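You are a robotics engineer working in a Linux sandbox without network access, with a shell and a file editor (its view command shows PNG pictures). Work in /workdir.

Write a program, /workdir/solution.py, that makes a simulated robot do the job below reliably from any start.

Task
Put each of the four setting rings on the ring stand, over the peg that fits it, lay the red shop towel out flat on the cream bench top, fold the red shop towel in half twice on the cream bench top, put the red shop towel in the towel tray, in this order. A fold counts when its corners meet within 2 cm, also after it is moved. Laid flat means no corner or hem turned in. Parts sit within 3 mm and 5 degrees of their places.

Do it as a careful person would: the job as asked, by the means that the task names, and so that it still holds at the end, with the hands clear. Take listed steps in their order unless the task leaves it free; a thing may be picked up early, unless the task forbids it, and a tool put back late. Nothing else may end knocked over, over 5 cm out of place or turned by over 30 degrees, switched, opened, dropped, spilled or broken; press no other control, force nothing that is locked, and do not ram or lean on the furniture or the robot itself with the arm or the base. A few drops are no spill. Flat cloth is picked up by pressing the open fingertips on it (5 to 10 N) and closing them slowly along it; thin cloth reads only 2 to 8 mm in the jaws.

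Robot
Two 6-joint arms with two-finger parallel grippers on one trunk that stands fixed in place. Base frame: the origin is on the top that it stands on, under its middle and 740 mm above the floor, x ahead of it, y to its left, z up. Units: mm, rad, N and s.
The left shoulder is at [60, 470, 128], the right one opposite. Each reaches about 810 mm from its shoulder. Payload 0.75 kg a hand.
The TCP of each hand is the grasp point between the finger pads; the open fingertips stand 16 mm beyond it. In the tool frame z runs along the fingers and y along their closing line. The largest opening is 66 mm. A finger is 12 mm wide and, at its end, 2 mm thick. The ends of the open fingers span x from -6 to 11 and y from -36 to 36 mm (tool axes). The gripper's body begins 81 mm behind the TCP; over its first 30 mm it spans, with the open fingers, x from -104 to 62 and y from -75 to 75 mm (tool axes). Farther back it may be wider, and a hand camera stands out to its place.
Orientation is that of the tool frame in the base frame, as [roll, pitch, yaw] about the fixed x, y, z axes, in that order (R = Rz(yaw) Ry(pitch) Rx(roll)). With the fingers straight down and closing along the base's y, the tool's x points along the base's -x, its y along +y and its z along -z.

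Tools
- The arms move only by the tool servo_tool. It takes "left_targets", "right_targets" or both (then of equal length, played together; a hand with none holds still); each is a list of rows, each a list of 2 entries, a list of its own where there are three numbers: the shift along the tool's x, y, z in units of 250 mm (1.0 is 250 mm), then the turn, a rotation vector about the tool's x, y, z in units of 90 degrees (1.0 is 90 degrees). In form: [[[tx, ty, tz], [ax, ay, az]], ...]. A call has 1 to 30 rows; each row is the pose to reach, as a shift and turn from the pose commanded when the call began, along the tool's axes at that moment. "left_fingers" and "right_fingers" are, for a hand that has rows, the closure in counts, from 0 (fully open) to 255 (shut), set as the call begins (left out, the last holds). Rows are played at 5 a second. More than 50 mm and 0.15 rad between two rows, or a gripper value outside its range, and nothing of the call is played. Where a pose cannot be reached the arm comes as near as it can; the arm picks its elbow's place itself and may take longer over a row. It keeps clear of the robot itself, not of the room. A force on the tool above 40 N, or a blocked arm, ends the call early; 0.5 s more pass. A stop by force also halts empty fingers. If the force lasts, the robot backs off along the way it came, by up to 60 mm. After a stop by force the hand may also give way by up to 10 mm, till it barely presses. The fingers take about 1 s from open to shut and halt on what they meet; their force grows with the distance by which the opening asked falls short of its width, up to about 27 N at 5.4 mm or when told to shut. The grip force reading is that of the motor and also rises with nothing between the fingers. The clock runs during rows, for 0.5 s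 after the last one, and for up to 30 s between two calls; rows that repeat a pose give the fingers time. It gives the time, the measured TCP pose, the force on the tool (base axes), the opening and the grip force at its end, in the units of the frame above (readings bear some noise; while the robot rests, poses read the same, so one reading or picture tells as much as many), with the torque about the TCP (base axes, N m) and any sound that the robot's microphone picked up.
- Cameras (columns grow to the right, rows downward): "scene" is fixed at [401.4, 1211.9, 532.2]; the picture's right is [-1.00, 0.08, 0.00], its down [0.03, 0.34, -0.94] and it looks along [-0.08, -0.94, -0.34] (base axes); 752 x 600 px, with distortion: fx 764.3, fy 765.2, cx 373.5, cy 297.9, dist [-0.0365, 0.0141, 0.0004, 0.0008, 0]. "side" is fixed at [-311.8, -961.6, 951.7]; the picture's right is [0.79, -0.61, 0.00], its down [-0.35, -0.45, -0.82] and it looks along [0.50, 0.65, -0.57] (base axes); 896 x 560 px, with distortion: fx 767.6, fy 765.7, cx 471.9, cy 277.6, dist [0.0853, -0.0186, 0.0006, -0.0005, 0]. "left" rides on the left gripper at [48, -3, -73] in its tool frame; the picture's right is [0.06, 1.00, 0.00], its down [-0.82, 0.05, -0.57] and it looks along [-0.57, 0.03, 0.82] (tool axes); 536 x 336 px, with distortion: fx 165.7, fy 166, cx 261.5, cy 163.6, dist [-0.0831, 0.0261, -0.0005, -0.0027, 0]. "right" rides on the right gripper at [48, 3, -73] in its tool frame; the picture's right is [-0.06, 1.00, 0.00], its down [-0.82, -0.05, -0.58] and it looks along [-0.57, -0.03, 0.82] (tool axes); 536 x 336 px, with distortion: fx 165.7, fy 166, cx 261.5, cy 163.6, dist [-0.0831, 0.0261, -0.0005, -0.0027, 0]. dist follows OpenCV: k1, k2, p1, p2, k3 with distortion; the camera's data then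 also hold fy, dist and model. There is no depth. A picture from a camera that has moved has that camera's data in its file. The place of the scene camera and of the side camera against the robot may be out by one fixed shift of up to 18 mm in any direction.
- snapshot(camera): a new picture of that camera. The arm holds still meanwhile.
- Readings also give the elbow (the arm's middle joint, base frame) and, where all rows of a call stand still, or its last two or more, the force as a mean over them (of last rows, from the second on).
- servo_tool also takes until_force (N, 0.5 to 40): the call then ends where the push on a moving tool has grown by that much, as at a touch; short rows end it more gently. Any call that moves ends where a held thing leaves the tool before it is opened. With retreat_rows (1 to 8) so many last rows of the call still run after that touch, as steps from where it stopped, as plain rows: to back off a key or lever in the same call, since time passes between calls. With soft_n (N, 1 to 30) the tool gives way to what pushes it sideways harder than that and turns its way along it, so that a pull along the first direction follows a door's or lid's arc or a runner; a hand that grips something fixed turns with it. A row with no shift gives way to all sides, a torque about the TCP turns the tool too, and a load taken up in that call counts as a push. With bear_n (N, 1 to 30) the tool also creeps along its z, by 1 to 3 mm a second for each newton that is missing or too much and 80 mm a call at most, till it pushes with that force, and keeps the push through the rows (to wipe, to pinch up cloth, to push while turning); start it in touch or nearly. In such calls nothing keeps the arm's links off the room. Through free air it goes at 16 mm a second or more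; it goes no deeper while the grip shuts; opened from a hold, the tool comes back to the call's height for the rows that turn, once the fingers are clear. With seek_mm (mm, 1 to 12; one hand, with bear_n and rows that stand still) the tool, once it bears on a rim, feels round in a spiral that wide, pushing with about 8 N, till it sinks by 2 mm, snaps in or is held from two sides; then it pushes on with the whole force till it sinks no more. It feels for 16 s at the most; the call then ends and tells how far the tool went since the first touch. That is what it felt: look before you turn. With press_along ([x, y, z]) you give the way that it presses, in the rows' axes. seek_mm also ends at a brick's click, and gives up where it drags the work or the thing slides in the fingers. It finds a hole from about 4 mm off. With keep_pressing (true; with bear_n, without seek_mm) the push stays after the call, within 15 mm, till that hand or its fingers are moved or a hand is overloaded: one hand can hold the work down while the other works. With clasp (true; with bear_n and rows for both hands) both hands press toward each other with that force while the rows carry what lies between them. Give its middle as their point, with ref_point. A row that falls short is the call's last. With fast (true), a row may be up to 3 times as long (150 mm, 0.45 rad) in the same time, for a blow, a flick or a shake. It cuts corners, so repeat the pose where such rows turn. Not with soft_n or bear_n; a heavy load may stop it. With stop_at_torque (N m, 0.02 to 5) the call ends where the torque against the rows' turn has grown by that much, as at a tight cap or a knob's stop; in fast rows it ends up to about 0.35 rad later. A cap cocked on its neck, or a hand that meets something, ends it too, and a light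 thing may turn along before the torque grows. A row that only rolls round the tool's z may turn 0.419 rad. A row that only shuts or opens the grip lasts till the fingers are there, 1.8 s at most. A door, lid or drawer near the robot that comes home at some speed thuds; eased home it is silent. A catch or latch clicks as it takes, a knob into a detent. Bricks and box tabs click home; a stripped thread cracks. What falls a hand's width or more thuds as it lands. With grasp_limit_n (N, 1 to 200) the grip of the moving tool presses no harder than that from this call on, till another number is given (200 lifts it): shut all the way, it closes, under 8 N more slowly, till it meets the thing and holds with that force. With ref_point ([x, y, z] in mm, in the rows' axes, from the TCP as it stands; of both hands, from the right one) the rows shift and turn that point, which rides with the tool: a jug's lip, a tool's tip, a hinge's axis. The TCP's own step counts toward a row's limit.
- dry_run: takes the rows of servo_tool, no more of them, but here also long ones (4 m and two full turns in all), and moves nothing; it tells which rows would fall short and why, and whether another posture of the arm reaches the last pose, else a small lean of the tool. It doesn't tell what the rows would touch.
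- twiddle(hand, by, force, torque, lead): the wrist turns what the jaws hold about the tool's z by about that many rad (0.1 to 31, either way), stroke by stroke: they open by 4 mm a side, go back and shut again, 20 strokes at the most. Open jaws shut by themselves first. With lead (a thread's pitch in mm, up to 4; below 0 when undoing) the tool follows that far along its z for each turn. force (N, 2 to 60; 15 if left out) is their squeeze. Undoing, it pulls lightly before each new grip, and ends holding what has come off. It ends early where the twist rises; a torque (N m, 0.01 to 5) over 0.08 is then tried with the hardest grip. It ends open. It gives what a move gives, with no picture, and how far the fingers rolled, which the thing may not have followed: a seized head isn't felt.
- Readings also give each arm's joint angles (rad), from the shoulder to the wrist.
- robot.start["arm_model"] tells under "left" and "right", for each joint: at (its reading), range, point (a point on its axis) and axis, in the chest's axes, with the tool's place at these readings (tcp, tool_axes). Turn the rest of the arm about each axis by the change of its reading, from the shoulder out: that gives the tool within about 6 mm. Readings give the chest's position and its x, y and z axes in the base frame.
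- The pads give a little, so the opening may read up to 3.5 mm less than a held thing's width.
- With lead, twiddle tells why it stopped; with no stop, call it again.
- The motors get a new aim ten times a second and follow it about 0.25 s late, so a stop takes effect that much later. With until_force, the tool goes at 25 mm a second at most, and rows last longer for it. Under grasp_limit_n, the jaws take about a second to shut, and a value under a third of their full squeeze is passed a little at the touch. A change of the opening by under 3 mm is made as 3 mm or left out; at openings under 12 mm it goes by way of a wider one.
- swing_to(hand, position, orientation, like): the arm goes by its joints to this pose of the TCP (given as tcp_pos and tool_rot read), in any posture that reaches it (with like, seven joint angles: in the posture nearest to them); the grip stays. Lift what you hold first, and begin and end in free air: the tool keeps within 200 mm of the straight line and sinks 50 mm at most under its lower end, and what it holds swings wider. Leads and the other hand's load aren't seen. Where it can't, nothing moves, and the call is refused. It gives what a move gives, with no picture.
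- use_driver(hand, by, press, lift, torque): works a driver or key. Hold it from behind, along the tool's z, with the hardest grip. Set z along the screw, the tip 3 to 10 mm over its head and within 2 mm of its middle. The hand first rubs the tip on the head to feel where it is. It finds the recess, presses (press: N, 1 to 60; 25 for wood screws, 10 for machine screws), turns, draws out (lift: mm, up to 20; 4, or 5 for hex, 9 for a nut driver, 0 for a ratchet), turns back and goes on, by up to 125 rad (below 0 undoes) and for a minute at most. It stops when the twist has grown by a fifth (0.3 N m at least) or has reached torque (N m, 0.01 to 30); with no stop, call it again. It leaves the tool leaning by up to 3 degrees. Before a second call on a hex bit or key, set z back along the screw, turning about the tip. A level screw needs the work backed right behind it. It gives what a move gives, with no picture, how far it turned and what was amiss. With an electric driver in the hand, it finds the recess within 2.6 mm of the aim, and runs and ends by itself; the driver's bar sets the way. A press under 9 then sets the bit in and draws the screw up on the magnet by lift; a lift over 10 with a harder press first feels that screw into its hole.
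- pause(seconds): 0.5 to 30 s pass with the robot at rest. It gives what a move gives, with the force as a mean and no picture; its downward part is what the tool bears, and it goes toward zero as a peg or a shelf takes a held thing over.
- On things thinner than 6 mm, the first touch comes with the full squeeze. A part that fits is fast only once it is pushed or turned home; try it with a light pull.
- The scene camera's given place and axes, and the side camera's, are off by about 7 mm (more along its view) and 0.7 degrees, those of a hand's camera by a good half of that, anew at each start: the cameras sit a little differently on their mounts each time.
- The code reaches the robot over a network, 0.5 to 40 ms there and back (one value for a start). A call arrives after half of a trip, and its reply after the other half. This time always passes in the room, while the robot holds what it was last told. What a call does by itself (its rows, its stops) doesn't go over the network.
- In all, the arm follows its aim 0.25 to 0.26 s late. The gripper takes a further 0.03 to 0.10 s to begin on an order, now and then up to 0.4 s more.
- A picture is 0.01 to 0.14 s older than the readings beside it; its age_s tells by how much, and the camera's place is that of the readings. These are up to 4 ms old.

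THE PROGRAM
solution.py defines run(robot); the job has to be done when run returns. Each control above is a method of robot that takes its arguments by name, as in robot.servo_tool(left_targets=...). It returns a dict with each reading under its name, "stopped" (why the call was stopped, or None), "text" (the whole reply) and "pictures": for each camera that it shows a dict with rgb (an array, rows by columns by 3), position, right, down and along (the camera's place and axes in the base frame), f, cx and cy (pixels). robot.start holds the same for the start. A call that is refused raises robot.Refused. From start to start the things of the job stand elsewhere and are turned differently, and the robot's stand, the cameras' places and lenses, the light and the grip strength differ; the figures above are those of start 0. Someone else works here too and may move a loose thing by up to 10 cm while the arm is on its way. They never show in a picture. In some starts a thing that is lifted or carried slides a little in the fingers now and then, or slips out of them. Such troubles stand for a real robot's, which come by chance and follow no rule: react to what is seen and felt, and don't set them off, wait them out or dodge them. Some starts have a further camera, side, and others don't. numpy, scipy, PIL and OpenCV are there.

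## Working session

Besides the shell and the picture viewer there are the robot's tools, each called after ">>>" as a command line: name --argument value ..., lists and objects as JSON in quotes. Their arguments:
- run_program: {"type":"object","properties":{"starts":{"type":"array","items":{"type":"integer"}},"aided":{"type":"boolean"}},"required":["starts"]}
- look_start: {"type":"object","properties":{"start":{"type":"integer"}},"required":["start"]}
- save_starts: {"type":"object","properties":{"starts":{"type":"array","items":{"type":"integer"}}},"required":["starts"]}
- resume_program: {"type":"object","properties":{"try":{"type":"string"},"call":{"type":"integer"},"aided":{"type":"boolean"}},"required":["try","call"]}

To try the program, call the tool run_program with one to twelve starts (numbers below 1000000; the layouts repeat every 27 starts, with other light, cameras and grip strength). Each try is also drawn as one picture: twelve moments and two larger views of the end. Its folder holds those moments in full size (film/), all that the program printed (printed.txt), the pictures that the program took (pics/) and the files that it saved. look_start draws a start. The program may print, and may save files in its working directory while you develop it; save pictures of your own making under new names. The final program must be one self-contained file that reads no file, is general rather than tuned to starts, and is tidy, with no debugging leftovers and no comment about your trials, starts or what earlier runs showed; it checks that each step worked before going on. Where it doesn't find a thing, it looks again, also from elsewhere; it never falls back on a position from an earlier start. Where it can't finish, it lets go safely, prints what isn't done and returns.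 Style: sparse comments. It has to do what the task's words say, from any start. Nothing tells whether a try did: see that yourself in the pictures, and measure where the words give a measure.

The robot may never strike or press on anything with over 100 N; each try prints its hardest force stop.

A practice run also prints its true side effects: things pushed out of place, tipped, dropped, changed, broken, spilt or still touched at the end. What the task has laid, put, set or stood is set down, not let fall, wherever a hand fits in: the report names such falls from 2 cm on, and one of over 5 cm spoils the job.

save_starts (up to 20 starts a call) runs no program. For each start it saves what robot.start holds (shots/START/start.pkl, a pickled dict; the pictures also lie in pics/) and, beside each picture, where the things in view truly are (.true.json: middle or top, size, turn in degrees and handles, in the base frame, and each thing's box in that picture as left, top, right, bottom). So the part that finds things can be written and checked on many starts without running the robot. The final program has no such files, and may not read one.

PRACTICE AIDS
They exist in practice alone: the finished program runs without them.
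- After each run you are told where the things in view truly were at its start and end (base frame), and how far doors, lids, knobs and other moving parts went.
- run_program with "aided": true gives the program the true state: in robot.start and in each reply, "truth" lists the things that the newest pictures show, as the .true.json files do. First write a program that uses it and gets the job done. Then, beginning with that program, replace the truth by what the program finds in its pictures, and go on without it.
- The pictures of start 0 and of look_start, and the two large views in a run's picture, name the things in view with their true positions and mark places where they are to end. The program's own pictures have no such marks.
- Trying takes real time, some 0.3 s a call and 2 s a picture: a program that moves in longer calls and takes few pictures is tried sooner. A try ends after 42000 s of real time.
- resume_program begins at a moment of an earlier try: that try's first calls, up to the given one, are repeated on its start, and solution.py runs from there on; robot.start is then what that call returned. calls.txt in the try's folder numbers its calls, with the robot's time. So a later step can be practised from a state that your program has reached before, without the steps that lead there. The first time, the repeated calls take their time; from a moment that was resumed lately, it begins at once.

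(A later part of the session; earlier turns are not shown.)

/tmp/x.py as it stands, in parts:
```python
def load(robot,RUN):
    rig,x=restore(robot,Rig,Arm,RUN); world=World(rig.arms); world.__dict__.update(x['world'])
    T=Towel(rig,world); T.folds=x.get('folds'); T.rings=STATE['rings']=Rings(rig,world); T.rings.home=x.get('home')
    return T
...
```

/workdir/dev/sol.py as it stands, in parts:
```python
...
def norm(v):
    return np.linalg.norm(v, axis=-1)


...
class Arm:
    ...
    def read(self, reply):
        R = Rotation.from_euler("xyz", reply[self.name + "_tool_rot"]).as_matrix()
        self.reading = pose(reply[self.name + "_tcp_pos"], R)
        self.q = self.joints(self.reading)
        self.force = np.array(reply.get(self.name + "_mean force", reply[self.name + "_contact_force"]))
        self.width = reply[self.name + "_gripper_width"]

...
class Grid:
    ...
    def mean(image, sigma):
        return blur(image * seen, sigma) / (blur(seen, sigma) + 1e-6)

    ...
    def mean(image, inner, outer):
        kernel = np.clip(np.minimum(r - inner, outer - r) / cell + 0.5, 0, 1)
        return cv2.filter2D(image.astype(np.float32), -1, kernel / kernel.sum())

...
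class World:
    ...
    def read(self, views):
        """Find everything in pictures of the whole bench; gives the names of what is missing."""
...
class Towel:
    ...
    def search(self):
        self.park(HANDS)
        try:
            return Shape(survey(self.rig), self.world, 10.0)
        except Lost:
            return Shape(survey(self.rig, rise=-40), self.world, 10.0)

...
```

```bash
cd /workdir && cat src/e_shape.py src/g_job.py
```

```text
# ---------------------------------------------------------------- the towel's outline

SIDE = 308.0
WHOLE, HALF = (296, 325), (138, 172)


class Shape:
    """The towel as seen from above, with the four-cornered figure that fits it best."""

    def __init__(self, views, world, z=2.0):
        grid = Grid(world.low, world.high, 1.5)
        points, total, weights = grid.points(z), 0.0, 1e-12
        for view in views:
            tone = view.sample(view.unhidden(0.5), points, np.nan)
            weight = np.isfinite(tone[..., 0]) * (view.eye[2] / norm(points - view.eye)) ** 10 / view.eye[2] ** 2
            total, weights = total + np.nan_to_num(tone) * weight[..., None], weights + weight
        mask = largest(grow(grow(is_red(total / weights[..., None]), 2), -2))
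        if mask.sum() * grid.cell ** 2 < 4000:
            raise Lost("can't see the towel")
        rim = max(cv2.findContours(mask.astype(np.uint8), cv2.RETR_EXTERNAL, cv2.CHAIN_APPROX_NONE)[0], key=len)
        self.rim = grid.place(rim[:, 0, ::-1])
        self.grid, self.mask = grid, grid.polygon(self.rim)
        self.hidden = self.rim[grid.value(grow(weights < 1e-11, 3), self.rim) > 0.5]
        self.inside = grid.xy[self.mask]
        self.centre, self.area = self.inside.mean(0), len(self.inside) * (grid.cell / SIDE) ** 2
        turn = rectangle_of(grid, self.mask)[0][2]
        self.corners = np.array([self.extreme(way(turn + (k + 0.5) * np.pi / 2)) for k in range(4)])
        self.sides = [Side(self.rim, self.corners[k - 1], self.corners[k]) for k in range(4)]
        dbg_shape(self, total / weights[..., None])  #DBG

    def extreme(self, direction):
        reach = self.rim @ direction
        return self.rim[reach > reach.max() - 1.2].mean(0) + 2 * direction

    def side(self, direction):
        return max(self.sides, key=lambda side: side.out @ direction)

    def straights(self):
        """Fairly straight stretches of the outline that are no longer than a hem."""
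        bends = np.vstack([cv2.approxPolyDP(self.rim.astype(np.float32), 5, True)[:, 0], self.corners])
        sides = [Side(self.rim, a, b) for a, b in itertools.permutations(bends, 2) if 205 < norm(a - b) < SIDE + 20]
        return [side for side in sides if side.bow < 22 and np.ptp(side.s[np.abs(side.t) < 22]) < SIDE + 30]

    def depth(self, xy):
        inner = cv2.distanceTransform(self.mask.astype(np.uint8), cv2.DIST_L2, 5) * self.grid.cell
        return self.grid.value(inner, xy)

    def beside(self, tip, turn, ear, width):
        """A spot just inside the outline, `ear` from a tip going one way round, and the way out there."""
        rim = np.roll(self.rim, -norm(self.rim - tip).argmin(), 0)[::turn]
        first, last = [np.argmax(norm(rim - tip) > ear + d * width / 2) for d in (-1, 1)]
        ends, out = rim[[first, last]], across(unit(rim[last] - rim[first]))
        spots = [(self.depth(ends - inset * d).min(), ends.mean(0) - inset * d, d)
                 for d in (out, -out) for inset in (6, 10, 14)]
        return max(spots, key=lambda spot: spot[0])

    def box(self):
        """Where the lines of the four sides meet."""
        lines = [side.line() for side in self.sides]
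        return np.array([np.linalg.lstsq([a[:2], b[:2]], [a[2], b[2]], rcond=None)[0]
                         for a, b in zip(lines, lines[1:] + lines[:1])])

    def measure(self):
        """The lengths of the sides, the most that a corner lacks and the most that a side strays."""
        box = self.box()
        lacks = max(norm(self.rim - corner).min() for corner in box)
        strays = max(Side(self.rim, box[k - 1], box[k]).bow for k in range(4))
        return norm(box - np.roll(box, 1, 0)), lacks, strays

    def is_folded(self, folds):
        """Whether this is the neat outline of the towel folded so many times."""
        lengths, lacks, strays = self.measure()
        low, high = np.transpose([HALF] * 2 * folds + [WHOLE] * (4 - 2 * folds))
        return np.all((np.sort(lengths) > low) & (np.sort(lengths) < high)) and max(lacks, strays) < (13, 16, 16)[folds]


class Side:
    """A stretch of the outline between two corners, counterclockwise."""

    def __init__(self, rim, start, end):
        self.start, self.length, self.along = start, norm(end - start), unit(end - start)
        self.out = -across(self.along)
        self.s, self.t = (rim - start) @ self.along, (rim - start) @ self.out
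        self.bow = max(abs(self.offset(s)) for s in np.linspace(0.04, 0.96, 24) * self.length)

    def offset(self, s):
        near = np.abs(self.s - s) < 2
        return self.t[near].max() if near.any() else -SIDE

    def line(self):
        """Outward normal and offset of the line along the middle of this stretch."""
        s = np.linspace(0.15, 0.85, 20) * self.length
        slope, offset = np.polyfit(s, [self.offset(k) for k in s], 1)
        normal = unit(self.out - slope * self.along)
        return np.r_[normal, normal @ (self.start + offset * self.out)]

    def point(self, s, inset):
        t = np.median([self.offset(s + d) for d in (-14, -7, 0, 7, 14)])
        return self.start + s * self.along + (t - inset) * self.out

    def middle(self, inset):
        """Halfway between the neighbouring sides."""
        s = self.s[(self.t < -10) & (self.t > -45)]
        ends = [part for part in (s[s < self.length / 4], s[s > self.length * 3 / 4]) if len(part)]
        return self.point(np.mean([np.median(e) for e in ends]) if len(ends) == 2 else self.length / 2, inset)


# middle and half size of the parts of a hand, in its tool frame
HAND_BOXES = np.array([[0, 0, -7, 9, 40, 23], [0, 0, -55, 20, 60, 26], [0, 0, -96, 35, 75, 15],
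                       [-62, 0, -115, 63, 25, 35], [32, 0, -90, 32, 20, 25], [0, 0, -185, 42, 42, 75]], float)
HAND_CLOUD = np.vstack([box[:3] + box[3:] * list(itertools.product((-1, 0, 1), repeat=3)) for box in HAND_BOXES])


def hand_gap(A, B):
    """Room between two hands."""
    clouds = np.vstack([carry(invert(A) @ B, HAND_CLOUD), carry(invert(B) @ A, HAND_CLOUD)])
    return solid_gap(np.abs(clouds[:, None] - HAND_BOXES[:, :3]) - HAND_BOXES[:, 3:]).min()


def tip_pose(point, R):
    return pose(np.asarray(point, float) - TIP * R[:, 2], R)


def tip_of(T):
    return carry(T, [0, 0, TIP])


def reaching(arm, point, R):
    """The fingertips at a point, leaning out from the shoulder as far as reach demands."""
    axis = at(across(way(arm.outward(point))), 0)
    for lean in np.arange(0, 1.5, 0.02):
        T = tip_pose(point, rot(-lean * axis) @ R)
        if arm.stretch(T) < 580:
            break
    return T


def drape(length, travel, low):
    """Distances and heights that bring hanging cloth down while its lower end is kept dragging."""
    t = np.linspace(0, 1, 9)
    return zip(length * np.sin(t * np.pi / 2) + (travel - length) * t, low + (length - low) * np.cos(t * np.pi / 2))




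# ---------------------------------------------------------------- the job

def get_bearings(rig, world):
    for rise in (0, -40, 30):
        views = survey(rig, rise)
        if calibrate(rig.arms, views):
            missing = world.read(views)
            dbg('missing', missing)  #DBG
            if not {"bench", "tray", "stand"} & set(missing):
                return
    raise Trouble("can't make out the bench, the ring stand and the towel tray")


def left_undone(world, towel):
    steps = [("the %s ring on its peg" % name, i in world.seated) for i, name in enumerate(RINGS)]
    steps += [("the towel laid flat", towel.folds is not None), ("the towel folded twice", towel.folds == 2),
              ("the towel in the tray", towel.stowed)]
    return [step for step, done in steps if not done]


def run(robot):
    robot = dbg_begin(robot)  #DBG
    rig = Rig(robot)
    world = World(rig.arms)
    rings, towel = Rings(rig, world), Towel(rig, world)

    def work():
        get_bearings(rig, world)
        rings.seat_all()
        dbg_keep(towel, 'rings', rings)  #DBG
        rings.move_aside(at(towel.place - [10, 0], 0), np.array([280, 235]))
        dbg_keep(towel, 'aside', rings)  #DBG
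        towel.finish()

    for step in (work, rings.free_hand, towel.let_go, rings.put_back, lambda: towel.park(HANDS)):
        try:
            step()
        except Trouble as trouble:
            dbg('FAILED', trouble)  #DBG
            print("Stopped:", trouble)
    undone = left_undone(world, towel)
    dbg_end(world, rings, undone)  #DBG
    print("Not done: " + ", ".join(undone) if undone else "Done.")
```

```bash
cd /workdir && cat src/a_core.py; cat dev/dbg.py dev/xlib.py dev/go.sh dev/last.sh
```

```text
"""Rings onto their pegs, then spread, fold and stow the shop towel."""
import itertools

import cv2
import numpy as np
from scipy.optimize import least_squares
from scipy.spatial.transform import Rotation

cv2.setNumThreads(1)

HANDS = ("left", "right")
JOINTS = [0, 1, 3, 4, 5, 6]
UP = np.array([0.0, 0.0, 1.0])
OPEN = 66.0
TIP = 16.0
CLEAR = 125.0


class Trouble(Exception):
    """A step did not work out."""


class Lost(Trouble):
    """A thing is not where it was."""


class Missed(Trouble):
    """The fingers shut on nothing."""


class Refusal(Trouble):
    """The robot would not make a move."""


# ---------------------------------------------------------------- geometry

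def rot(v):
    return cv2.Rodrigues(np.asarray(v, float))[0]


def rot_y(a):
    c, s = np.cos(a), np.sin(a)
    return np.array([[c, 0, s], [0, 1, 0], [-s, 0, c]])


def rot_z(a):
    c, s = np.cos(a), np.sin(a)
    return np.array([[c, -s, 0], [s, c, 0], [0, 0, 1]])


def turn_of(R):
    return Rotation.from_matrix(R).as_rotvec()


def pose(p, R):
    T = np.eye(4)
    T[:3, :3], T[:3, 3] = R, p
    return T


def invert(T):
    return pose(-T[:3, :3].T @ T[:3, 3], T[:3, :3].T)


def carry(T, points):
    return np.asarray(points, float) @ T[:3, :3].T + T[:3, 3]


def shifted(T, d):
    return pose(T[:3, 3] + d, T[:3, :3])


def blend(A, B, t):
    R = A[:3, :3] @ rot(t * turn_of(A[:3, :3].T @ B[:3, :3]))
    return pose(A[:3, 3] + t * (B[:3, 3] - A[:3, 3]), R)


def gap(A, B):
    """Distance and angle between two poses."""
    c = (np.sum(A[:3, :3] * B[:3, :3]) - 1) / 2
    return norm(A[:3, 3] - B[:3, 3]), np.arccos(np.clip(c, -1, 1))


def norm(v):
    return np.linalg.norm(v, axis=-1)


def unit(v):
    v = np.asarray(v, float)
    return v / np.maximum(norm(v), 1e-9)[..., None]


def way(a):
    return np.stack([np.cos(a), np.sin(a)], -1)


def bearing(v):
    return np.arctan2(v[..., 1], v[..., 0])


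def wrap(a):
    return (a + np.pi) % (2 * np.pi) - np.pi


def across(v):
    return np.stack([-v[..., 1], v[..., 0]], -1)


def at(xy, z):
    xy = np.asarray(xy, float)[..., :2]
    return np.concatenate([xy, np.broadcast_to(z, xy.shape[:-1])[..., None]], -1)


def frame(place):
    """The pose of a thing that stands at (x, y, turn)."""
    return pose(at(place, 0.0), rot_z(place[2]))


def compass(n):
    return way(np.arange(n) * 2 * np.pi / n)


def attitude(heading, lean=0.0, toward=None):
    """Fingers down, camera facing `heading`, fingers leaning by `lean` to `toward`."""
    toward = heading if toward is None else toward
    return rot_z(toward) @ rot_y(-lean) @ rot_z(heading - toward) @ np.diag([-1.0, 1.0, -1.0])


# ---------------------------------------------------------------- arms

class Arm:
    """Kinematics of one arm, its calibration and what it was last told."""

    def __init__(self, name, start):
        model = start["arm_model"][name]
        points = np.array(model["point"])[JOINTS]
        q = np.array(model["at"])[JOINTS]
        self.name = name
        self.limits = np.array(model["range"])[JOINTS]
        self.sign = np.sign(model["axis"][0][2])
        self.shoulder = points[1] + start["chest position"]
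        self.upper = (rot_z(self.sign * q[0]) @ rot_y(q[1])).T @ (points[2] - points[1]) * [1, 0, 1]
        self.fore = norm(points[4] - points[2])
        self.hand = norm(np.array(model["tcp"]) - points[4])
        self.rest = pose(self.shoulder * [1, 1, 0] + [260, 0, 280], attitude(0.0))
        self.offset = np.zeros(6)
        self.mount_given = None
        self.mount_error = np.eye(4)
        self.read(start)
        self.forget_command()

    def read(self, reply):
        R = Rotation.from_euler("xyz", reply[self.name + "_tool_rot"]).as_matrix()
        self.reading = pose(reply[self.name + "_tcp_pos"], R)
        self.q = self.joints(self.reading)
        self.force = np.array(reply.get(self.name + "_mean force", reply[self.name + "_contact_force"]))
        self.width = reply[self.name + "_gripper_width"]

    def forget_command(self):
        self.command = self.q - (self.play(self.q, 1) + self.play(self.q, -1)) / 2
        self.in_step = False

    def strayed(self):
        lag = self.q - self.command
        return np.any(lag < self.play(self.q, 1) - 0.06) or np.any(lag > self.play(self.q, -1) + 0.06)

    def tool(self, q):
        base = rot_z(self.sign * q[0])
        elbow = base @ rot_y(q[1] + q[2])
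        R = elbow @ rot_z(self.sign * q[3]) @ rot_y(q[4]) @ rot_z(self.sign * q[5])
        p = self.shoulder + base @ rot_y(q[1]) @ self.upper + elbow[:, 2] * self.fore + R[:, 2] * self.hand
        return pose(p, R)

    def joints(self, T):
        w = T[:3, 3] - self.hand * T[:3, 2] - self.shoulder
        a, b, d = norm(self.upper), self.fore, norm(w)
        crank = np.arctan2(self.upper[0], self.upper[2])
        bend = np.arccos(np.clip((d * d - a * a - b * b) / (2 * a * b), -1, 1))
        slope = np.arctan2(np.hypot(w[0], w[1]), w[2]) - np.arctan2(b * np.sin(bend), a + b * np.cos(bend))
        swing = np.arctan2(w[1], w[0])
        R = (rot_z(swing) @ rot_y(slope + bend)).T @ T[:3, :3]
        roll, pitch = np.arctan2(R[1, 2], R[0, 2]), np.arccos(np.clip(R[2, 2], -1, 1))
        spin = np.arctan2(R[2, 1], -R[2, 0])
        return np.array([self.sign * swing, slope - crank, bend + crank, self.sign * roll, pitch, self.sign * spin])

    def stretch(self, T):
        return norm(T[:3, 3] - self.hand * T[:3, 2] - self.shoulder)

    def reaches(self, T, stretch=586.0):
        if not 170 < self.stretch(T) < stretch:
            return False
        q, margin = self.joints(T) - self.offset, np.array([0.1, 0.05, 0.1, 0.1, 0.08, 0.18])
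        inside = np.all(q > self.limits[:, 0] + margin) and np.all(q < self.limits[:, 1] - margin)
        return bool(inside and q[4] > 0.15 and abs(q[3]) < 1.9)

    def can_follow(self, route):
        """Whether all poses are in reach, without a joint having to swing round between them."""
        q = np.array([self.joints(T) for T in route])
        return all(self.reaches(T, 600) for T in route[1:]) and np.abs(np.diff(q, axis=0)).max() < 2.0

    def play(self, q, direction):
        """How far each joint stays off its command after moving that way."""
        out = norm((rot_y(q[1]) @ self.upper + rot_y(q[1] + q[2])[:, 2] * self.fore)[:1])
        rising = np.array([-3.0, 2.0, -1.0, -3.0, -4.0, -4.0])
        falling = np.array([3.0, 0.085 * out, 16.0, 3.0, 4.0, 4.0])
        return np.where(np.asarray(direction) > 0, rising, falling) / 1000

    @property
    def true(self):
        return self.tool(self.q + self.offset)

    @property
    def mount(self):
        return self.mount_given @ self.mount_error

    def outward(self, p):
        return bearing(np.asarray(p, float)[:2] - self.shoulder[:2])

    def span(self, p):
        return norm(np.asarray(p, float)[..., :2] - self.shoulder[:2])


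class Rig:
    """Moves and pictures, all in calibrated poses."""

    def __init__(self, robot):
        self.robot = robot
        self.arms = {h: Arm(h, robot.start) for h in HANDS}
        self.stopped = None
        for h, arm in self.arms.items():
            arm.mount_given = invert(arm.reading) @ View(robot.start["pictures"][h]).T

    def call(self, tool, **arguments):
        try:
            reply = getattr(self.robot, tool)(**arguments)
        except self.robot.Refused as refusal:
            raise Refusal(str(refusal))
        for arm in self.arms.values():
            arm.read(reply)
        self.stopped = reply["stopped"]
        return reply

    def pause(self, seconds=0.5):
        self.call("pause", seconds=seconds)

    def look(self, hand):
        view = View(self.robot.snapshot(camera=hand)["pictures"][hand])
        view.arm = arm = self.arms[hand]
        view.q = arm.joints(view.T @ invert(arm.mount_given))
        view.width = arm.width
        view.place()
        dbg_view(view)  #DBG
        return view

    def send(self, paths, widths=None, **options):
        """Play joint commands as rows."""
        rows = max(len(p) for p in paths.values())
        paths = {h: list(p) + [p[-1]] * (rows - len(p)) for h, p in paths.items()}
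        for first in range(0, rows, 30):
            arguments = dict(options)
            for h, path in paths.items():
                arm = self.arms[h]
                back = invert(arm.tool(arm.command))
                steps = [back @ arm.tool(q) for q in path[first:first + 30]]
                arguments[h + "_targets"] = [
                    [(D[:3, 3] / 250).tolist(), (turn_of(D[:3, :3]) / (np.pi / 2)).tolist()] for D in steps]
                if widths and h in widths:
                    arguments[h + "_fingers"] = int(round(255 * (1 - np.clip(widths[h] / OPEN, 0, 1))))
            self.call("servo_tool", **arguments)
            for h, path in paths.items():
                self.arms[h].command = path[first:first + 30][-1]
                dbg_stray(self.arms[h], options)  #DBG
                if self.stopped or "bear_n" in options or self.arms[h].strayed():
                    self.arms[h].forget_command()
            if self.stopped:
                raise Trouble(self.stopped)

    def follow(self, paths, rest=1, **options):
        """Follow true joint paths, leading each joint by its play."""
        commands = {}
        for h, path in paths.items():
            arm = self.arms[h]
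            last, lag, commands[h] = arm.q, arm.q - arm.command, []
            for q in path:
                q = q - arm.offset
                step = q - last
                if np.abs(step).max() > 1.0:
                    raise Refusal("the wrist can't follow that way")
                room = np.minimum(4 * np.abs(step), 0.02)
                lag = lag + np.clip(arm.play(q, step) - lag, -room, room)
                commands[h].append(q - lag)
                last = q
            commands[h] += commands[h][-1:] * rest
        self.send(self.within_row_limits(commands), **options)

    def within_row_limits(self, commands):
        rows = max(len(p) for p in commands.values())
        paths = {h: [self.arms[h].command] + p + p[-1:] * (rows - len(p)) for h, p in commands.items()}
        out = {h: [] for h in paths}
        for k in range(rows):
            gaps = [gap(self.arms[h].tool(p[k]), self.arms[h].tool(p[k + 1])) for h, p in paths.items()]
            n = int(max(max(d / 47, a / 0.14) for d, a in gaps)) + 1
            for h, p in paths.items():
                out[h] += [p[k] + (p[k + 1] - p[k]) * (i + 1) / n for i in range(n)]
        return out

    def move(self, goals, step=30.0, **options):
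        """Straight moves through one pose or a list of poses a hand, the hands in time."""
        goals = {h: [self.arms[h].true] + (g if isinstance(g, list) else [g]) for h, g in goals.items()}
        paths = {h: [] for h in goals}
        for k in range(len(next(iter(goals.values()))) - 1):
            gaps = [gap(g[k], g[k + 1]) for g in goals.values()]
            n = int(max(max(d / step, a / 0.11) for d, a in gaps)) + 1
            for h, g in goals.items():
                paths[h] += [self.arms[h].joints(blend(g[k], g[k + 1], (i + 1) / n)) for i in range(n)]
        self.follow(paths, **options)

    def travel(self, goals, floor=0.0, step=42.0, **options):
        """Go by the joints, rising to `floor` first and coming down from it last."""
        routes = {}
        for h, goal in goals.items():
            arm = self.arms[h]
            routes[h] = [arm.true, self.raised(arm, arm.true, floor), self.raised(arm, goal, floor), goal]
        if not all(self.arms[h].in_step for h in goals):
            self.move({h: r[1] for h, r in routes.items()})
            for h in goals:
                self.get_in_step(h)
                routes[h][0] = routes[h][1] = self.arms[h].true
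        paths = {h: [] for h in goals}
        for k in range(3):
            ends = {h: [self.arms[h].joints(T) for T in r[k:k + 2]] for h, r in routes.items()}
            size = max(max(gap(r[k], r[k + 1])[0] / step, np.abs(ends[h][1] - ends[h][0]).max() / 0.125)
                       for h, r in routes.items())
            n = int(np.ceil(size - 0.05))
            for h, (a, b) in ends.items():
                for i in range(n):
                    t = (i + 1) / n
                    on_line = self.arms[h].joints(blend(routes[h][k], routes[h][k + 1], t))
                    paths[h].append(a + (b - a) * t if k == 1 else on_line)
        if not next(iter(paths.values())):
            paths = {h: [self.arms[h].joints(goal)] for h, goal in goals.items()}
        self.follow(paths, **options)

    @staticmethod
    def raised(arm, T, z):
        """The pose lifted to height z, drawn toward the shoulder as far as reach demands."""
        if T[2, 3] >= z:
            return T
        T = pose(at(T[:3, 3], z), T[:3, :3])
        for _ in range(40):
            if arm.stretch(T) < 598:
                break
            T = shifted(T, -5 * at(way(arm.outward(T[:3, 3])), 0))
        return T

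    def get_in_step(self, hand, goal=None):
        """Rows count from the commanded pose, which only an absolute move makes known."""
        arm = self.arms[hand]
        if goal is None and arm.in_step:
            return
        q = arm.command
        if goal is not None:
            q = arm.joints(goal) - arm.offset
            q = q - arm.play(q, q - arm.q)
        T = arm.tool(q)
        try:
            self.call("swing_to", hand=hand, position=T[:3, 3].tolist(), like=np.insert(q, 2, 0.0).tolist(),
                      orientation=Rotation.from_matrix(T[:3, :3]).as_euler("xyz").tolist())
        except Refusal:
            dbg('swing refused')  #DBG
            return None if goal is None else self.move({hand: goal}, step=10)
        arm.command, arm.in_step = q, True
        if self.stopped:
            arm.forget_command()
            raise Trouble(self.stopped)

    def creep(self, hand, goals):
        """Go through close-set poses one call each, learning the joints' play on the way."""
        arm, joint, extra = self.arms[hand], np.arange(6), np.zeros((2, 6))
        for goal in goals:
            q = arm.joints(goal) - arm.offset
            step = q - arm.q
            moving, side = np.abs(step) * [450, 450, 380, 200, 200, 60] > 0.25, (step > 0).astype(int)
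            lag, expected = arm.q - arm.command, arm.play(q, step)
            command = np.where(moving, q - expected - extra[side, joint], arm.command)
            n = int(gap(arm.true, goal)[0] / 6) + 1
            first = arm.command + np.where(moving, lag - expected - extra[side, joint], 0) * 0.7
            rows = [first + (command - first) * (k + 1) / n for k in range(n)]
            self.send(self.within_row_limits({hand: rows + rows[-1:]}))
            extra[side, joint] = np.where(moving, arm.q - arm.command - expected, extra[side, joint])
            dbg('    creep', arm.true[:3, 3] - goal[:3, 3], np.degrees(gap(arm.true, goal)[1]), 'F', arm.force)  #DBG

    def grip(self, widths, rows=5, **options):
        self.send({h: [self.arms[h].command] * rows for h in widths}, widths, **options)

    def press(self, hand, force, rows=4, wiggle=0.0, twist=0.0):
        """Bear straight down, circling and twisting a little if asked."""
        arm = self.arms[hand]
        T, t = arm.tool(arm.command), np.linspace(0, 1, rows)
        circle = way(5 * np.pi * t) * np.minimum(1, 3 * np.minimum(t, 1 - t))[:, None]
        path = [arm.joints(pose(T[:3, 3] + at(wiggle * d, 0), rot_z(twist * d[0]) @ T[:3, :3])) for d in circle]
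        self.send({hand: path}, bear_n=force, press_along=(-T[2, :3]).tolist())

    def make_room(self, hand):
        """Send the other arm to its resting place."""
        for h, arm in self.arms.items():
            if h != hand and gap(arm.true, arm.rest)[0] > 40:
                self.travel({h: arm.rest}, floor=CLEAR, rest=0)


# ---------------------------------------------------------------- pictures

class View:
    """One picture with its camera."""

    def __init__(self, picture):
        self.rgb = np.ascontiguousarray(picture["rgb"])
        self.K = np.array([[picture["f"], 0, picture["cx"]],
                           [0, picture.get("fy", picture["f"]), picture["cy"]], [0, 0, 1.0]])
        self.dist = np.array(picture.get("dist", np.zeros(5)), float)
        u, _, v = np.linalg.svd(np.array([picture["right"], picture["down"], picture["along"]], float).T)
        self.T = pose(picture["position"], u @ v)
        self.arm = self.q = self.width = self.tool = self.bench = None

    def place(self):
        self.tool = self.arm.tool(self.q + self.arm.offset)
        self.T = self.tool @ self.arm.mount

    @property
    def eye(self):
        return self.T[:3, 3]

    def project(self, points):
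        c = (np.asarray(points, np.float32) - self.eye.astype(np.float32)) @ self.T[:3, :3].astype(np.float32)
        z = np.maximum(c[..., 2], 1e-3)
        x, y = c[..., 0] / z, c[..., 1] / z
        lost = (x * x + y * y > 6) | (z < 1)
        x, y = np.where(lost, 0, x), np.where(lost, 0, y)
        r = x * x + y * y
        k1, k2, p1, p2, k3 = self.dist.tolist()
        g = 1 + r * (k1 + r * (k2 + r * k3))
        u = (x * g + 2 * p1 * x * y + p2 * (r + 2 * x * x)) * float(self.K[0, 0]) + float(self.K[0, 2])
        v = (y * g + p1 * (r + 2 * y * y) + 2 * p2 * x * y) * float(self.K[1, 1]) + float(self.K[1, 2])
        return np.stack([np.where(lost, -999, u), np.where(lost, -999, v)], -1)

    def rays(self, pixels):
        pixels = np.asarray(pixels, float)
        n = cv2.undistortPointsIter(pixels.reshape(-1, 1, 2), self.K, self.dist, None, None, (3, 20, 1e-6))
        return at(n.reshape(pixels.shape), 1.0) @ self.T[:3, :3].T

    def hit(self, pixels, z=0.0):
        d = self.rays(pixels)
        return self.eye + d * ((z - self.eye[2]) / np.minimum(d[..., 2], -1e-3))[..., None]

    def sample(self, image, points, outside=0):
        uv = self.project(points)
        flat = uv if uv.ndim == 3 else uv.reshape(1, -1, 2)
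        out = cv2.remap(image, flat, None, cv2.INTER_LINEAR, borderValue=(outside,) * 4)
        return out.reshape(uv.shape[:-1] + image.shape[2:])

    def grain(self, points):
        """Size on the bench of one pixel, in mm."""
        depth = np.abs((points - self.eye) @ self.T[:3, 2])
        return depth / self.K[0, 0] * np.sqrt(depth / self.eye[2])

    def tones(self, blur=0.7):
        """Log brightness, redness and blueness against the bench's own colour."""
        log = np.log(cv2.GaussianBlur(self.rgb.astype(np.float32), (0, 0), blur) + 6)
        tone = np.stack([log.mean(2), log[..., 0] - log[..., 1], log[..., 2] - log[..., 1]], -1)
        if self.bench is None:
            t = tone[::4, ::4].reshape(-1, 3)
            h, w = tone.shape[:2]
            p = self.hit(np.stack(np.meshgrid(np.arange(0, w, 4), np.arange(0, h, 4)), -1).reshape(-1, 2))
            pale = (np.abs(t[:, 1]) < 0.25) & (np.abs(t[:, 2] + 0.15) < 0.35) & (t[:, 0] > np.log(60))
            near = pale & (p[:, 0] > 0) & (p[:, 0] < 660) & (np.abs(p[:, 1]) < 530)
            chosen = t[near] if near.sum() > 100 else t[pale] if pale.any() else t
            self.bench = np.median(chosen, 0)
        return tone - self.bench

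    def unhidden(self, blur=0.7):
        """The tones, unknown where the robot hides the scene."""
        tone = self.tones(blur)
        light, red, blue = np.moveaxis(self.tones(1.3), -1, 0)
        dark = (np.abs(red) < 0.2) & (np.abs(blue) < 0.35) & ((light < -1.25) | (light < -0.6) & (blue > 0.045))
        labels = cv2.connectedComponents(dark.astype(np.uint8))[1]
        rim = np.unique(np.r_[labels[0], labels[-1], labels[:, 0], labels[:, -1]])
        tone[grow(grow(np.isin(labels, rim[rim > 0]), 6), -3)] = np.nan
        return tone

    def cover(self, points):
        """Mask of the hull of some points in the picture."""
        hull = cv2.convexHull(np.round(self.project(points)).astype(np.int32).reshape(-1, 2))
        return cv2.fillConvexPoly(np.zeros(self.rgb.shape[:2], np.uint8), hull, 1) > 0


class Grid:
    """A regular raster over the bench; rows run along x and columns along y."""

    def __init__(self, low, high, cell):
        self.low, self.cell = np.array(low, float), cell
        axes = [np.arange(a, b, cell, dtype=np.float32) for a, b in zip(low, high)]
        self.xy = np.stack(np.meshgrid(*axes, indexing="ij"), -1)
        self.shape = self.xy.shape[:2]

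    def points(self, z=0.0):
        return at(self.xy, z).astype(np.float32)

    def place(self, index):
        return self.low + np.asarray(index, float) * self.cell

    def value(self, image, xy, outside=0):
        index = ((np.asarray(xy)[..., 1::-1] - self.low[::-1]) / self.cell).astype(np.float32)
        flat = index if index.ndim == 3 else index.reshape(1, -1, 2)
        out = cv2.remap(np.asarray(image, np.float32), flat, None, cv2.INTER_LINEAR, borderValue=(outside,) * 4)
        return out.reshape(index.shape[:-1] + image.shape[2:])

    def polygon(self, corners):
        mask = np.zeros(self.shape, np.uint8)
        index = (np.asarray(corners)[:, 1::-1] - self.low[::-1]) / self.cell
        return cv2.fillPoly(mask, [np.round(index * 16).astype(np.int32)], 1, shift=4) > 0


def blur(image, sigma):
    return cv2.GaussianBlur(np.asarray(image, np.float32), (0, 0), sigma)


def grow(mask, radius):
    """Dilate, or erode for a negative radius."""
    disc = cv2.getStructuringElement(cv2.MORPH_ELLIPSE, (2 * abs(radius) + 1,) * 2)
    return (cv2.dilate if radius > 0 else cv2.erode)(mask.astype(np.uint8), disc) > 0


def largest(mask):
    n, labels, stats, _ = cv2.connectedComponentsWithStats(mask.astype(np.uint8))
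    return labels == 1 + np.argmax(stats[1:, cv2.CC_STAT_AREA]) if n > 1 else mask


import sys, os, pickle, time, cv2, numpy as np
np.set_printoptions(precision=2,suppress=True,linewidth=220)
STATE={'robot':None,'n':0,'truth':None,'t':0,'views':0}
def _f(a):
    if isinstance(a,(float,np.floating)): return '%.2f'%a
    return str(a)
def dbg(*a):
    with open('log.txt','a') as f: print('[%d %.0fs]'%(STATE['n'],STATE['t']),*[_f(x) for x in a],file=f)
def truth(name=None):
    T=STATE.setdefault('things',{})
    return T if name is None else T.get(name)
def _note(r):
    if 'time' in r: STATE['t']=r['time']
    for t in r.get('truth') or []:
        STATE.setdefault('things',{})[t['name']+('_top' if 'top' in t else '')]=t
class Spy:
    def __init__(s,robot): s.r=robot; s.start=robot.start; s.Refused=robot.Refused; _note(robot.start); STATE['robot']=s
    def __getattr__(s,n):
        def f(**k):
            r=getattr(s.r,n)(**k); STATE['n']+=1; _note(r); STATE['last']=r; _text(n,r); return r
        return f
def dbg_view(v):
    v.call=STATE['n']; v.truth=dict(truth())
    d=dict(call=v.call,hand=v.arm.name,q=v.q,T=v.T,tool=v.tool,K=v.K,dist=v.dist,width=v.width,truth=v.truth,t=STATE['t'],png=cv2.imencode('.png',v.rgb[...,::-1])[1])
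    with open('views.pkl','ab') as f: pickle.dump(d,f)
def save(name,obj): pickle.dump(obj,open(name+'.pkl','wb'))
def show(name,img):
    img=np.asarray(img)
    if img.dtype!=np.uint8: img=np.clip(img*255,0,255).astype(np.uint8)
    cv2.imwrite('%04d_%s.png'%(STATE['n'],name),img[...,::-1] if img.ndim==3 else img)
def snap(*cams):
    for c in cams: STATE['robot'].snapshot(camera=c)
def checkpoint(rig,**extra):
    d=dict(arms={h:dict(a.__dict__) for h,a in rig.arms.items()},n=STATE['n'],things=STATE.get('things'),extra=extra)
    save('ck_%d'%STATE['n'],d); save('ck_last',d); dbg('checkpoint',STATE['n'],time.strftime('%H:%M:%S'))
def restore(robot,Rig,Arm,path):
    import glob
    d=pickle.load(open('/workdir/runs/'+path+'.pkl','rb'))
    STATE['things']=d['things'] or {}
    robot=Spy(robot); STATE['n']=d['n']
    rig=Rig.__new__(Rig); rig.robot=robot; rig.stopped=None; rig.arms={}
    for h,x in d['arms'].items(): a=Arm.__new__(Arm); a.__dict__.update(x); rig.arms[h]=a
    return rig,d['extra']
def towel():
    t=truth('red shop towel'); return {k:t[k] for k in t if k not in('name','box')}
def corners():
    t=truth('red shop towel'); return np.array(t['own_corners']) if t else np.zeros((4,3))
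def dbg_shape(s,tone):
    if STATE.get('robot') is None: return
    C=corners(); t=truth('red shop towel') or {}
    dbg('shape area %.2f'%s.area,'len',[int(x.length) for x in s.sides],'bow',[int(x.bow) for x in s.sides],'corners',s.corners.round().astype(int).tolist(),'| true',C.astype(int).tolist(),t.get('lies_open'),t.get('top_z'))
    im=np.clip(np.exp(tone[...,:1]+np.stack([tone[...,1]*2-tone[...,2],-tone[...,1]-tone[...,2],tone[...,2]*2-tone[...,1]],-1)/3)*190,0,255).astype(np.uint8)
    im=np.ascontiguousarray(im); px=lambda p: tuple(np.round((np.array(p)[1::-1]-s.grid.low[::-1])/s.grid.cell).astype(int).tolist())
    for c in s.corners: cv2.circle(im,px(c),3,(0,0,255),1)
    for c in C: cv2.circle(im,px(c),2,(0,255,0),-1)
    j,i=px(s.centre); im=cv2.copyMakeBorder(im,170,170,170,170,0)[i:i+340,j:j+340]
    show('shape',im[::-1,::-1])
def dbg_pinch(what,rig,poses):
    for h,T in poses.items():
        a=rig.arms[h]; tip=lambda T:T[:3,3]+16*T[:3,2]; d=tip(a.true)-tip(T)
        dbg(' ',what,h,'at',tip(T)[:2].round(),'err',d.round(1),'closing %.1f'%(d@T[:3,1]),'lean %.2f'%np.arccos(-T[2,2]),'F',a.force[2],'w',a.width)
def dbg_keep(t,what):
    checkpoint(t.rig,world=t.world.__dict__,place=t.place,what=what)
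def dbg_snap(what):
    r=STATE['robot'].snapshot(camera='scene'); p=r['pictures']['scene']
    show(what,np.ascontiguousarray(p['rgb'][30:430,176:576])); dbg('  '+what,corners().astype(int).tolist())
def VARIANT():
    return int(os.getcwd().split('start')[-1])

def _text(n,r):
    import re
    L=[l for l in r.get('text','').splitlines() if l.strip() and not re.match(r'(time|left_\w+|right_\w+|chest \w+|left_joint angles|right_joint angles|left_mean force|right_mean force|truth)\b',l)]
    if L and n!='snapshot':
        with open('text.txt','a') as f: print('[%d]'%STATE['n'],n,' | '.join(L)[:500],file=f)

def dbg_stray(a,options):
    if 'bear_n' not in options and a.strayed(): dbg('STRAYED',a.name,((a.q-a.command)*1000).round(),'q',a.q,'F',a.force)
def dbg_snap(what,cam='scene'):
    r=STATE['robot'].snapshot(camera=cam); p=r['pictures'][cam]
    im=p['rgb'][30:430,176:576] if cam=='scene' else p['rgb'][60:460,300:700]
    show(what,np.ascontiguousarray(im)); dbg('  '+what,corners().astype(int).tolist())
def MINE():
    return os.getcwd().split('/')[-1]
def dbg_snap(what,cam='scene'):
    if cam not in STATE['robot'].start['pictures']: cam='scene'
    r=STATE['robot'].snapshot(camera=cam); p=r['pictures'][cam]
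    if cam=='scene': im=p['rgb'][30:430,176:576]
    else:
        c=corners().mean(0)-p['position']; z=c@p['along']; u=int(p['cx']+p['f']*(c@p['right'])/z); v=int(p['cy']+p['f']*(c@p['down'])/z)-20
        im=cv2.resize(cv2.copyMakeBorder(p['rgb'],100,100,100,100,0)[v:v+200,u:u+200],None,fx=2,fy=2,interpolation=cv2.INTER_CUBIC)
    show(what,np.ascontiguousarray(im)); dbg('  '+what,corners().astype(int).tolist())
def NEXT():
    L=open('/tmp/queue.txt').read().splitlines(); open('/tmp/queue.txt','w').write('\n'.join(L[1:])+'\n'); dbg('VARIANT',L[0]); return eval('dict(%s)'%L[0])
def dbg_begin(robot):
    dbg('begin',time.strftime('%H:%M:%S')); return Spy(robot)
def dbg_keep(t,what,rings=None):
    if rings is not None: STATE['rings']=rings
    r=STATE.get('rings')
    dbg('KEEP',what); checkpoint(t.rig,world=t.world.__dict__,folds=t.folds,what=what,home=None if r is None else r.home)
def dbg_stage(T,what,shape):
    C=corners(); D=np.linalg.norm(C[:,None]-C[None],axis=-1); L,a,b=shape.measure()
    dbg('STAGE',what,'near',np.sort(D,1)[:,1].round().astype(int).tolist(),'max %.0f'%D.max(),'open',(truth('red shop towel') or {}).get('lies_open'),'| seen',L.round().astype(int).tolist(),'lacks %.0f strays %.0f area %.3f'%(a,b,shape.area),'|',C.astype(int).tolist()); dbg_keep(T,what)
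def dbg_end(world,rings,undone):
    dbg('END',undone,None if rings.home is None else world.stand-rings.home,time.strftime('%H:%M:%S'))
def dbg_hand(what,cam,point,half=60,k=3):
    r=STATE['robot'].snapshot(camera=cam); p=r['pictures'][cam]; c=np.array(point,float)-p['position']; c=np.array([c@p['right'],c@p['down'],c@p['along']])
    u,v=cv2.projectPoints(c[None],np.zeros(3),np.zeros(3),np.array([[p['f'],0,p['cx']],[0,p['f'],p['cy']],[0,0,1.]]),np.array(p['dist']))[0][0,0].clip(0,[535,335]).astype(int)
    show(what,cv2.resize(cv2.copyMakeBorder(p['rgb'],half,half,half,half,0)[v:v+2*half,u:u+2*half],None,fx=k,fy=k,interpolation=cv2.INTER_CUBIC)); dbg('  '+what,corners().astype(int).tolist())
def load(robot,RUN):
    rig,x=restore(robot,Rig,Arm,RUN); world=World(rig.arms); world.__dict__.update(x['world'])
    T=Towel(rig,world); T.folds=x.get('folds'); T.rings=STATE['rings']=Rings(rig,world); T.rings.home=x.get('home')
    return T
run0=run
def run(robot):
    import traceback
    try: run0(robot)
    except Exception: dbg('CRASH',traceback.format_exc()); print('crash')
#!/bin/bash
cd /workdir/dev; cat xlib.py $1 > /tmp/x.py; python3 build.py /tmp/x.py; cd /tmp; python3 -c "import sys; sys.path.insert(0,'/workdir'); import solution"
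#!/bin/bash
cd /workdir; date; d=$(ls -d runs/* | tail -${1:-1}); for x in $d; do echo $x; grep -v "creep\|checkpoint\|${SKIP:-zzz}" $x/log.txt | cut -c1-${W:-210}; done; python3 dev/mont.py /tmp/m.png ${COLS:-6} ${PX:-300} $(for x in $d; do ls $x/0*.png; done)
```

```bash
cd /workdir && cat dev/x_e6.py; cut -c1-220 runs/053*/log.txt; grep -n "STAGE\|hover\|pressed\|shut" runs/051_start7/log.txt | tail -22 | cut -c1-230; python3 - <<'E'
import pickle
d=pickle.load(open('/workdir/runs/051_start7/ck_381.pkl','rb'))
print(d['things']['red shop towel'])
print({h:(a['hand'],a['offset'].round(3)) for h,a in d['arms'].items()})
E
```

```text
def run0(robot):
    T=load(robot,'051_start7/ck_381'); shape=T.look(np.array([305.,35])); V=NEXT(); go(T,shape,**V)
def go(T,shape,W=36,inset=10,tip=0.1,short=24,apex=120,low=14):
    rig=T.rig; h='left'; arm=T.arms[h]
    end,other=shape.side(LEFT),shape.side(-LEFT)
    rig.travel({'right':reaching(T.arms['right'],np.array([130.,-150,60]),attitude(0.5,0.2))},floor=CLEAR)
    P=T.single_pinch(h,end.middle(inset),bearing(end.along),W)[1]; a=tip_of(P)[:2]; b=other.middle(short)
    T.gather({h:tip_pose(at(a,0),rot(tip*at(end.along,0))@P[:3,:3])},W,8,4,1.0)
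    dbg_hand('pinched',h,at(a,0),110,1.6)
    R=P[:3,:3]; L=norm(b-a); d=unit(b-a); half=(L+short-inset)/2
    T.sweep({h:a},{h:R},d,[(25,45),(half-15,apex),(half+15,apex)],16)
    dbg_hand('apex','right',at(a+half*d,60)); dbg_snap('apex')
    T.sweep({h:a},{h:R},d,[(L,low)],16)
    dbg_hand('down','right',at(b,10))
    T.release([h])
    dbg_hand('free','right',at(b,10))
    shape=T.look(b+[0,50],back=195,height=170,z=5); dbg_stage(T,'fold2',shape)
[384 656s] shape area 0.52 len [156, 316, 145, 305] bow [2, 4, 6, 3] corners [[231, 193], [225, -123], [370, -119], [388, 186]] | true [[223, 197, 3], [222, -115, 3], [222, -121, 1], [228, 196, 1]] 0.50 22.00
[384 656s] VARIANT W=28,inset=6,tip=0.12,short=18
[387 667s]   hover left at [310. 185.] err [ 0.8 -1.1  5.1] closing -1.6 lean 0.12 F 1.99 w 28.00
[388 669s]   pressed left at [310. 185.] err [ 0.  -0.5  3.1] closing -0.8 lean 0.12 F 9.18 w 27.90
[389 671s]   shut left at [310. 185.] err [ 1.1 -2.5  7.3] closing -3.3 lean 0.12 F 12.03 w 3.40
[391 672s]   pinched [[227, 204, 4], [223, -109, 3], [223, -115, 1], [227, 201, 2]]
[393 676s]   apex [[290, -16, 72], [223, -109, 3], [223, -115, 1], [212, 156, 4]]
[394 676s]   apex [[290, -16, 72], [223, -109, 3], [223, -115, 1], [212, 152, 3]]
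[396 679s]   down [[284, -97, 2], [216, -132, 3], [217, -136, 2], [215, 89, 1]]
[399 682s]   free [[282, -99, 5], [215, -133, 3], [216, -138, 2], [214, 90, 1]]
[402 686s] shape area 0.34 len [183, 232, 146, 159] bow [31, 19, 9, 6] corners [[224, 91], [220, -141], [366, -149], [388, 9]] | true [[282, -99, 5], [215, -133, 3], [216, -138, 2], [214, 90, 1]] 0.34 35.00
[402 686s] STAGE fold2 near [75, 5, 5, 201] max 228 open 0.34 | seen [190, 255, 144, 152] lacks 11 strays 21 area 0.339 | [[282, -99, 5], [215, -133, 3], [216, -138, 2], [214, 90, 1]]
[402 686s] KEEP fold2
[402 686s] checkpoint 402 07:37:55
139:[349 588s]   pressed right at [383. -99.] err [2.5 2.2 2.1] closing -2.6 lean 0.00 F 10.63 w 38.00
140:[350 594s]   shut left at [371. 171.] err [ 0.4 -2.2  2.7] closing 0.3 lean 0.00 F 9.61 w 2.30
141:[350 594s]   shut right at [383. -99.] err [1.6 1.7 2.3] closing -1.7 lean 0.00 F 9.84 w 2.90
148:[366 621s] STAGE flat near [307, 306, 306, 307] max 441 open 0.99 | seen [311, 319, 307, 309] lacks 11 strays 10 area 1.024 | [[204, 207, 2], [199, -104, 1], [505, -115, 4], [511, 200, 1]]
151:[369 627s]   hover left at [362. 184.] err [0.9 2.7 5.1] closing 0.9 lean 0.00 F 1.81 w 44.00
152:[369 627s]   hover right at [ 352. -103.] err [-0.2 -0.9  3.3] closing 0.2 lean 0.00 F 2.09 w 43.80
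153:[370 629s]   pressed left at [362. 184.] err [2.  1.8 2.6] closing 2.0 lean 0.00 F 11.28 w 44.00
154:[370 629s]   pressed right at [ 352. -103.] err [1.1 0.9 2.2] closing -1.1 lean 0.00 F 11.22 w 43.80
155:[371 636s]   shut left at [362. 184.] err [2.  2.8 2.7] closing 1.9 lean 0.00 F 9.55 w 5.70
156:[371 636s]   shut right at [ 352. -103.] err [1.2 0.  2.1] closing -1.2 lean 0.00 F 9.83 w 6.40
159:[381 656s] STAGE step1 near [5, 6, 6, 5] max 318 open 0.50 | seen [162, 315, 152, 315] lacks 9 strays 9 area 0.521 | [[223, 197, 3], [222, -115, 3], [222, -121, 1], [228, 196, 1]]
162:[384 663s]   hover left at [370.  31.] err [ 0.6 -0.   3.4] closing 0.0 lean 0.30 F 3.41 w 50.00
163:[384 663s]   hover right at [242.  35.] err [0.5 0.3 3.8] closing -0.3 lean 0.00 F 3.07 w 49.80
164:[385 665s]   pressed left at [370.  31.] err [ 0.7 -0.3  3. ] closing -0.3 lean 0.30 F 12.44 w 50.10
165:[385 665s]   pressed right at [242.  35.] err [1.1 2.3 3.1] closing -2.3 lean 0.00 F 12.57 w 49.90
166:[386 672s]   shut left at [370.  31.] err [ 0.8 -0.7  3. ] closing -0.7 lean 0.30 F 11.14 w 3.40
167:[386 672s]   shut right at [242.  35.] err [2.2 1.5 3.1] closing -1.6 lean 0.00 F 12.07 w 4.20
170:[397 690s] STAGE step2 near [8, 31, 10, 8] max 36 open 0.26 | seen [160, 157, 156, 162] lacks 9 strays 7 area 0.268 | [[221, 61, 5], [218, 28, 1], [234, 55, 1], [228, 63, 2]]
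175:[465 782s]   hover right at [298. -99.] err [-0.2  0.2  8.1] closing 2.2 lean 0.25 F 1.94 w 28.00
176:[466 784s]   pressed right at [298. -99.] err [-0.4 -0.1  4.9] closing 1.1 lean 0.25 F 10.93 w 27.40
177:[467 787s]   shut right at [298. -99.] err [1.  2.5 3.9] closing 3.4 lean 0.25 F 8.67 w 8.70
182:[480 804s] STAGE step3 near [5, 27, 8, 5] max 29 open 0.26 | seen [163, 163, 151, 159] lacks 3 strays 4 area 0.272 | [[244, -248, 11], [241, -274, 5], [254, -250, 5], [248, -246, 9]]
{'name': 'red shop towel', 'centre': [296.0, 37.0, 3.0], 'corners': [[222.0, -121.0, 1.0], [372.0, -110.0, 14.0], [380.0, 193.0, 9.0], [223.0, 197.0, 3.0]], 'top_z': 22.0, 'own_corners': [[223.0, 197.0, 3.0], [222.0, -115.0, 3.0], [222.0, -121.0, 1.0], [228.0, 196.0, 1.0]], 'lies_open': 0.5}
{'left': (np.float64(199.71527232537827), array([ 0.023,  0.007, -0.015, -0.026, -0.04 ,  0.006])), 'right': (np.float64(199.74646429912096), array([ 0.002,  0.004, -0.005, -0.054,  0.018, -0.081]))}
```

```bash
cd /workdir && cat > dev/dec.py <<'E'
import sys,re,glob,numpy as np
np.set_printoptions(suppress=True,linewidth=200)
for d in sorted(glob.glob('runs/%s_*'%sys.argv[1])):
    L=open(d+'/log.txt').read().splitlines(); before=None
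    for i,l in enumerate(L):
        if 'STAGE step1' in l: before=np.array(eval(l.split('|')[-1]))
        if ' hang5 ' in l:
            H=np.array(eval(l.split('hang5')[1])); sh=[x for x in L[i-4:i] if ' shut ' in x]
            P=[(np.array(re.search(r'at \[(.*?)\]',x).group(1).split(),float)+np.array(re.search(r'err \[(.*?)\]',x).group(1).split(),float)[:2],float(x.split()[-1])) for x in sh]
            near=min(P,key=lambda p:p[0][0]); far=max(P,key=lambda p:p[0][0])
            A=[x for x in L[i:] if 'STAGE' in x]
            if not A: continue
            A=np.array(eval(A[0].split('|')[-1])); u=far[0]-near[0]; u/=np.linalg.norm(u); v=np.array([-u[1],u[0]])
            s=(before[:,:2]-near[0])@v; b=sorted(np.where(s<0)[0],key=lambda k:-before[k,2]); t=sorted(np.where(s>0)[0],key=lambda k:before[k,2]); o=b+t
            f=lambda a:(a-a.mean()).round().astype(int)
            print(d[-7:],'w %.1f %.1f'%(near[1],far[1]),'len',f(abs(s[o])),'hang',f(-H[o,2]),int(H[:,2].mean()),'flare',f(H[o,:2]@v),'end',f(A[o,:2]@v),'x0',f(before[o,:2]@u),'x',f(A[o,:2]@u))
E
python3 dev/dec.py 051
```

```text
_start0 w 4.5 3.8 len [-10  -2  12   1] hang [-16   5   7   5] 43 flare [-14 -11   5  20] end [-25   4  13   8] x0 [  0   4  13 -17] x [-17  -3  26  -7]
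_start0 w 5.8 3.3 len [ 5 -3  7 -9] hang [  9 -10  -3   4] 33 flare [-13  -7  22  -2] end [  8 -32  11  13] x0 [ 15   3  -6 -12] x [  9 -15  -1   7]
_start1 w 3.5 3.1 len [ 5  6 -8 -3] hang [-7  7  4 -5] 35 flare [-33   3  16  14] end [-17   1  10   6] x0 [  1  14  -5 -10] x [-5  5  5 -5]
start10 w 4.6 3.3 len [ 4  0 -2 -2] hang [ 5  4 -2 -7] 39 flare [-18   0   8  10] end [-15  -3   7  12] x0 [ 2 10 -2 -9] x [-1  9 -3 -5]
start11 w 4.3 4.3 len [ 3  3 -6  0] hang [ 1  6 -2 -5] 29 flare [-22 -10   8  24] end [-13  -2   4  10] x0 [ 4  8 -4 -9] x [-2  2  3 -3]
_start5 w 7.5 3.6 len [ 7  3 -8 -2] hang [  3   5 -12   5] 31 flare [-11  -9  18   3] end [-10   2  -2  11] x0 [-1  6 -7  2] x [-5  7  0 -2]
_start7 w 4.2 3.4 len [-5  1  1  2] hang [-6  8  4 -4] 35 flare [-12 -12   5  19] end [-24   4  11   9] x0 [ 6  6 -3 -8] x [-6  9  2 -5]
_start8 w 3.2 3.2 len [ 6  0 -1 -4] hang [  7   2   0 -10] 37 flare [-24  -6  11  19] end [-9 -1  3  7] x0 [ 3  8 -2 -9] x [-3  3  4 -4]
_start9 w 5.0 3.5 len [ 4  7 -6 -5] hang [-2  4 -3  2] 43 flare [-12 -11  15   8] end [-12   1   6   6] x0 [  8   5 -10  -3] x [-2  4 -3  2]
```

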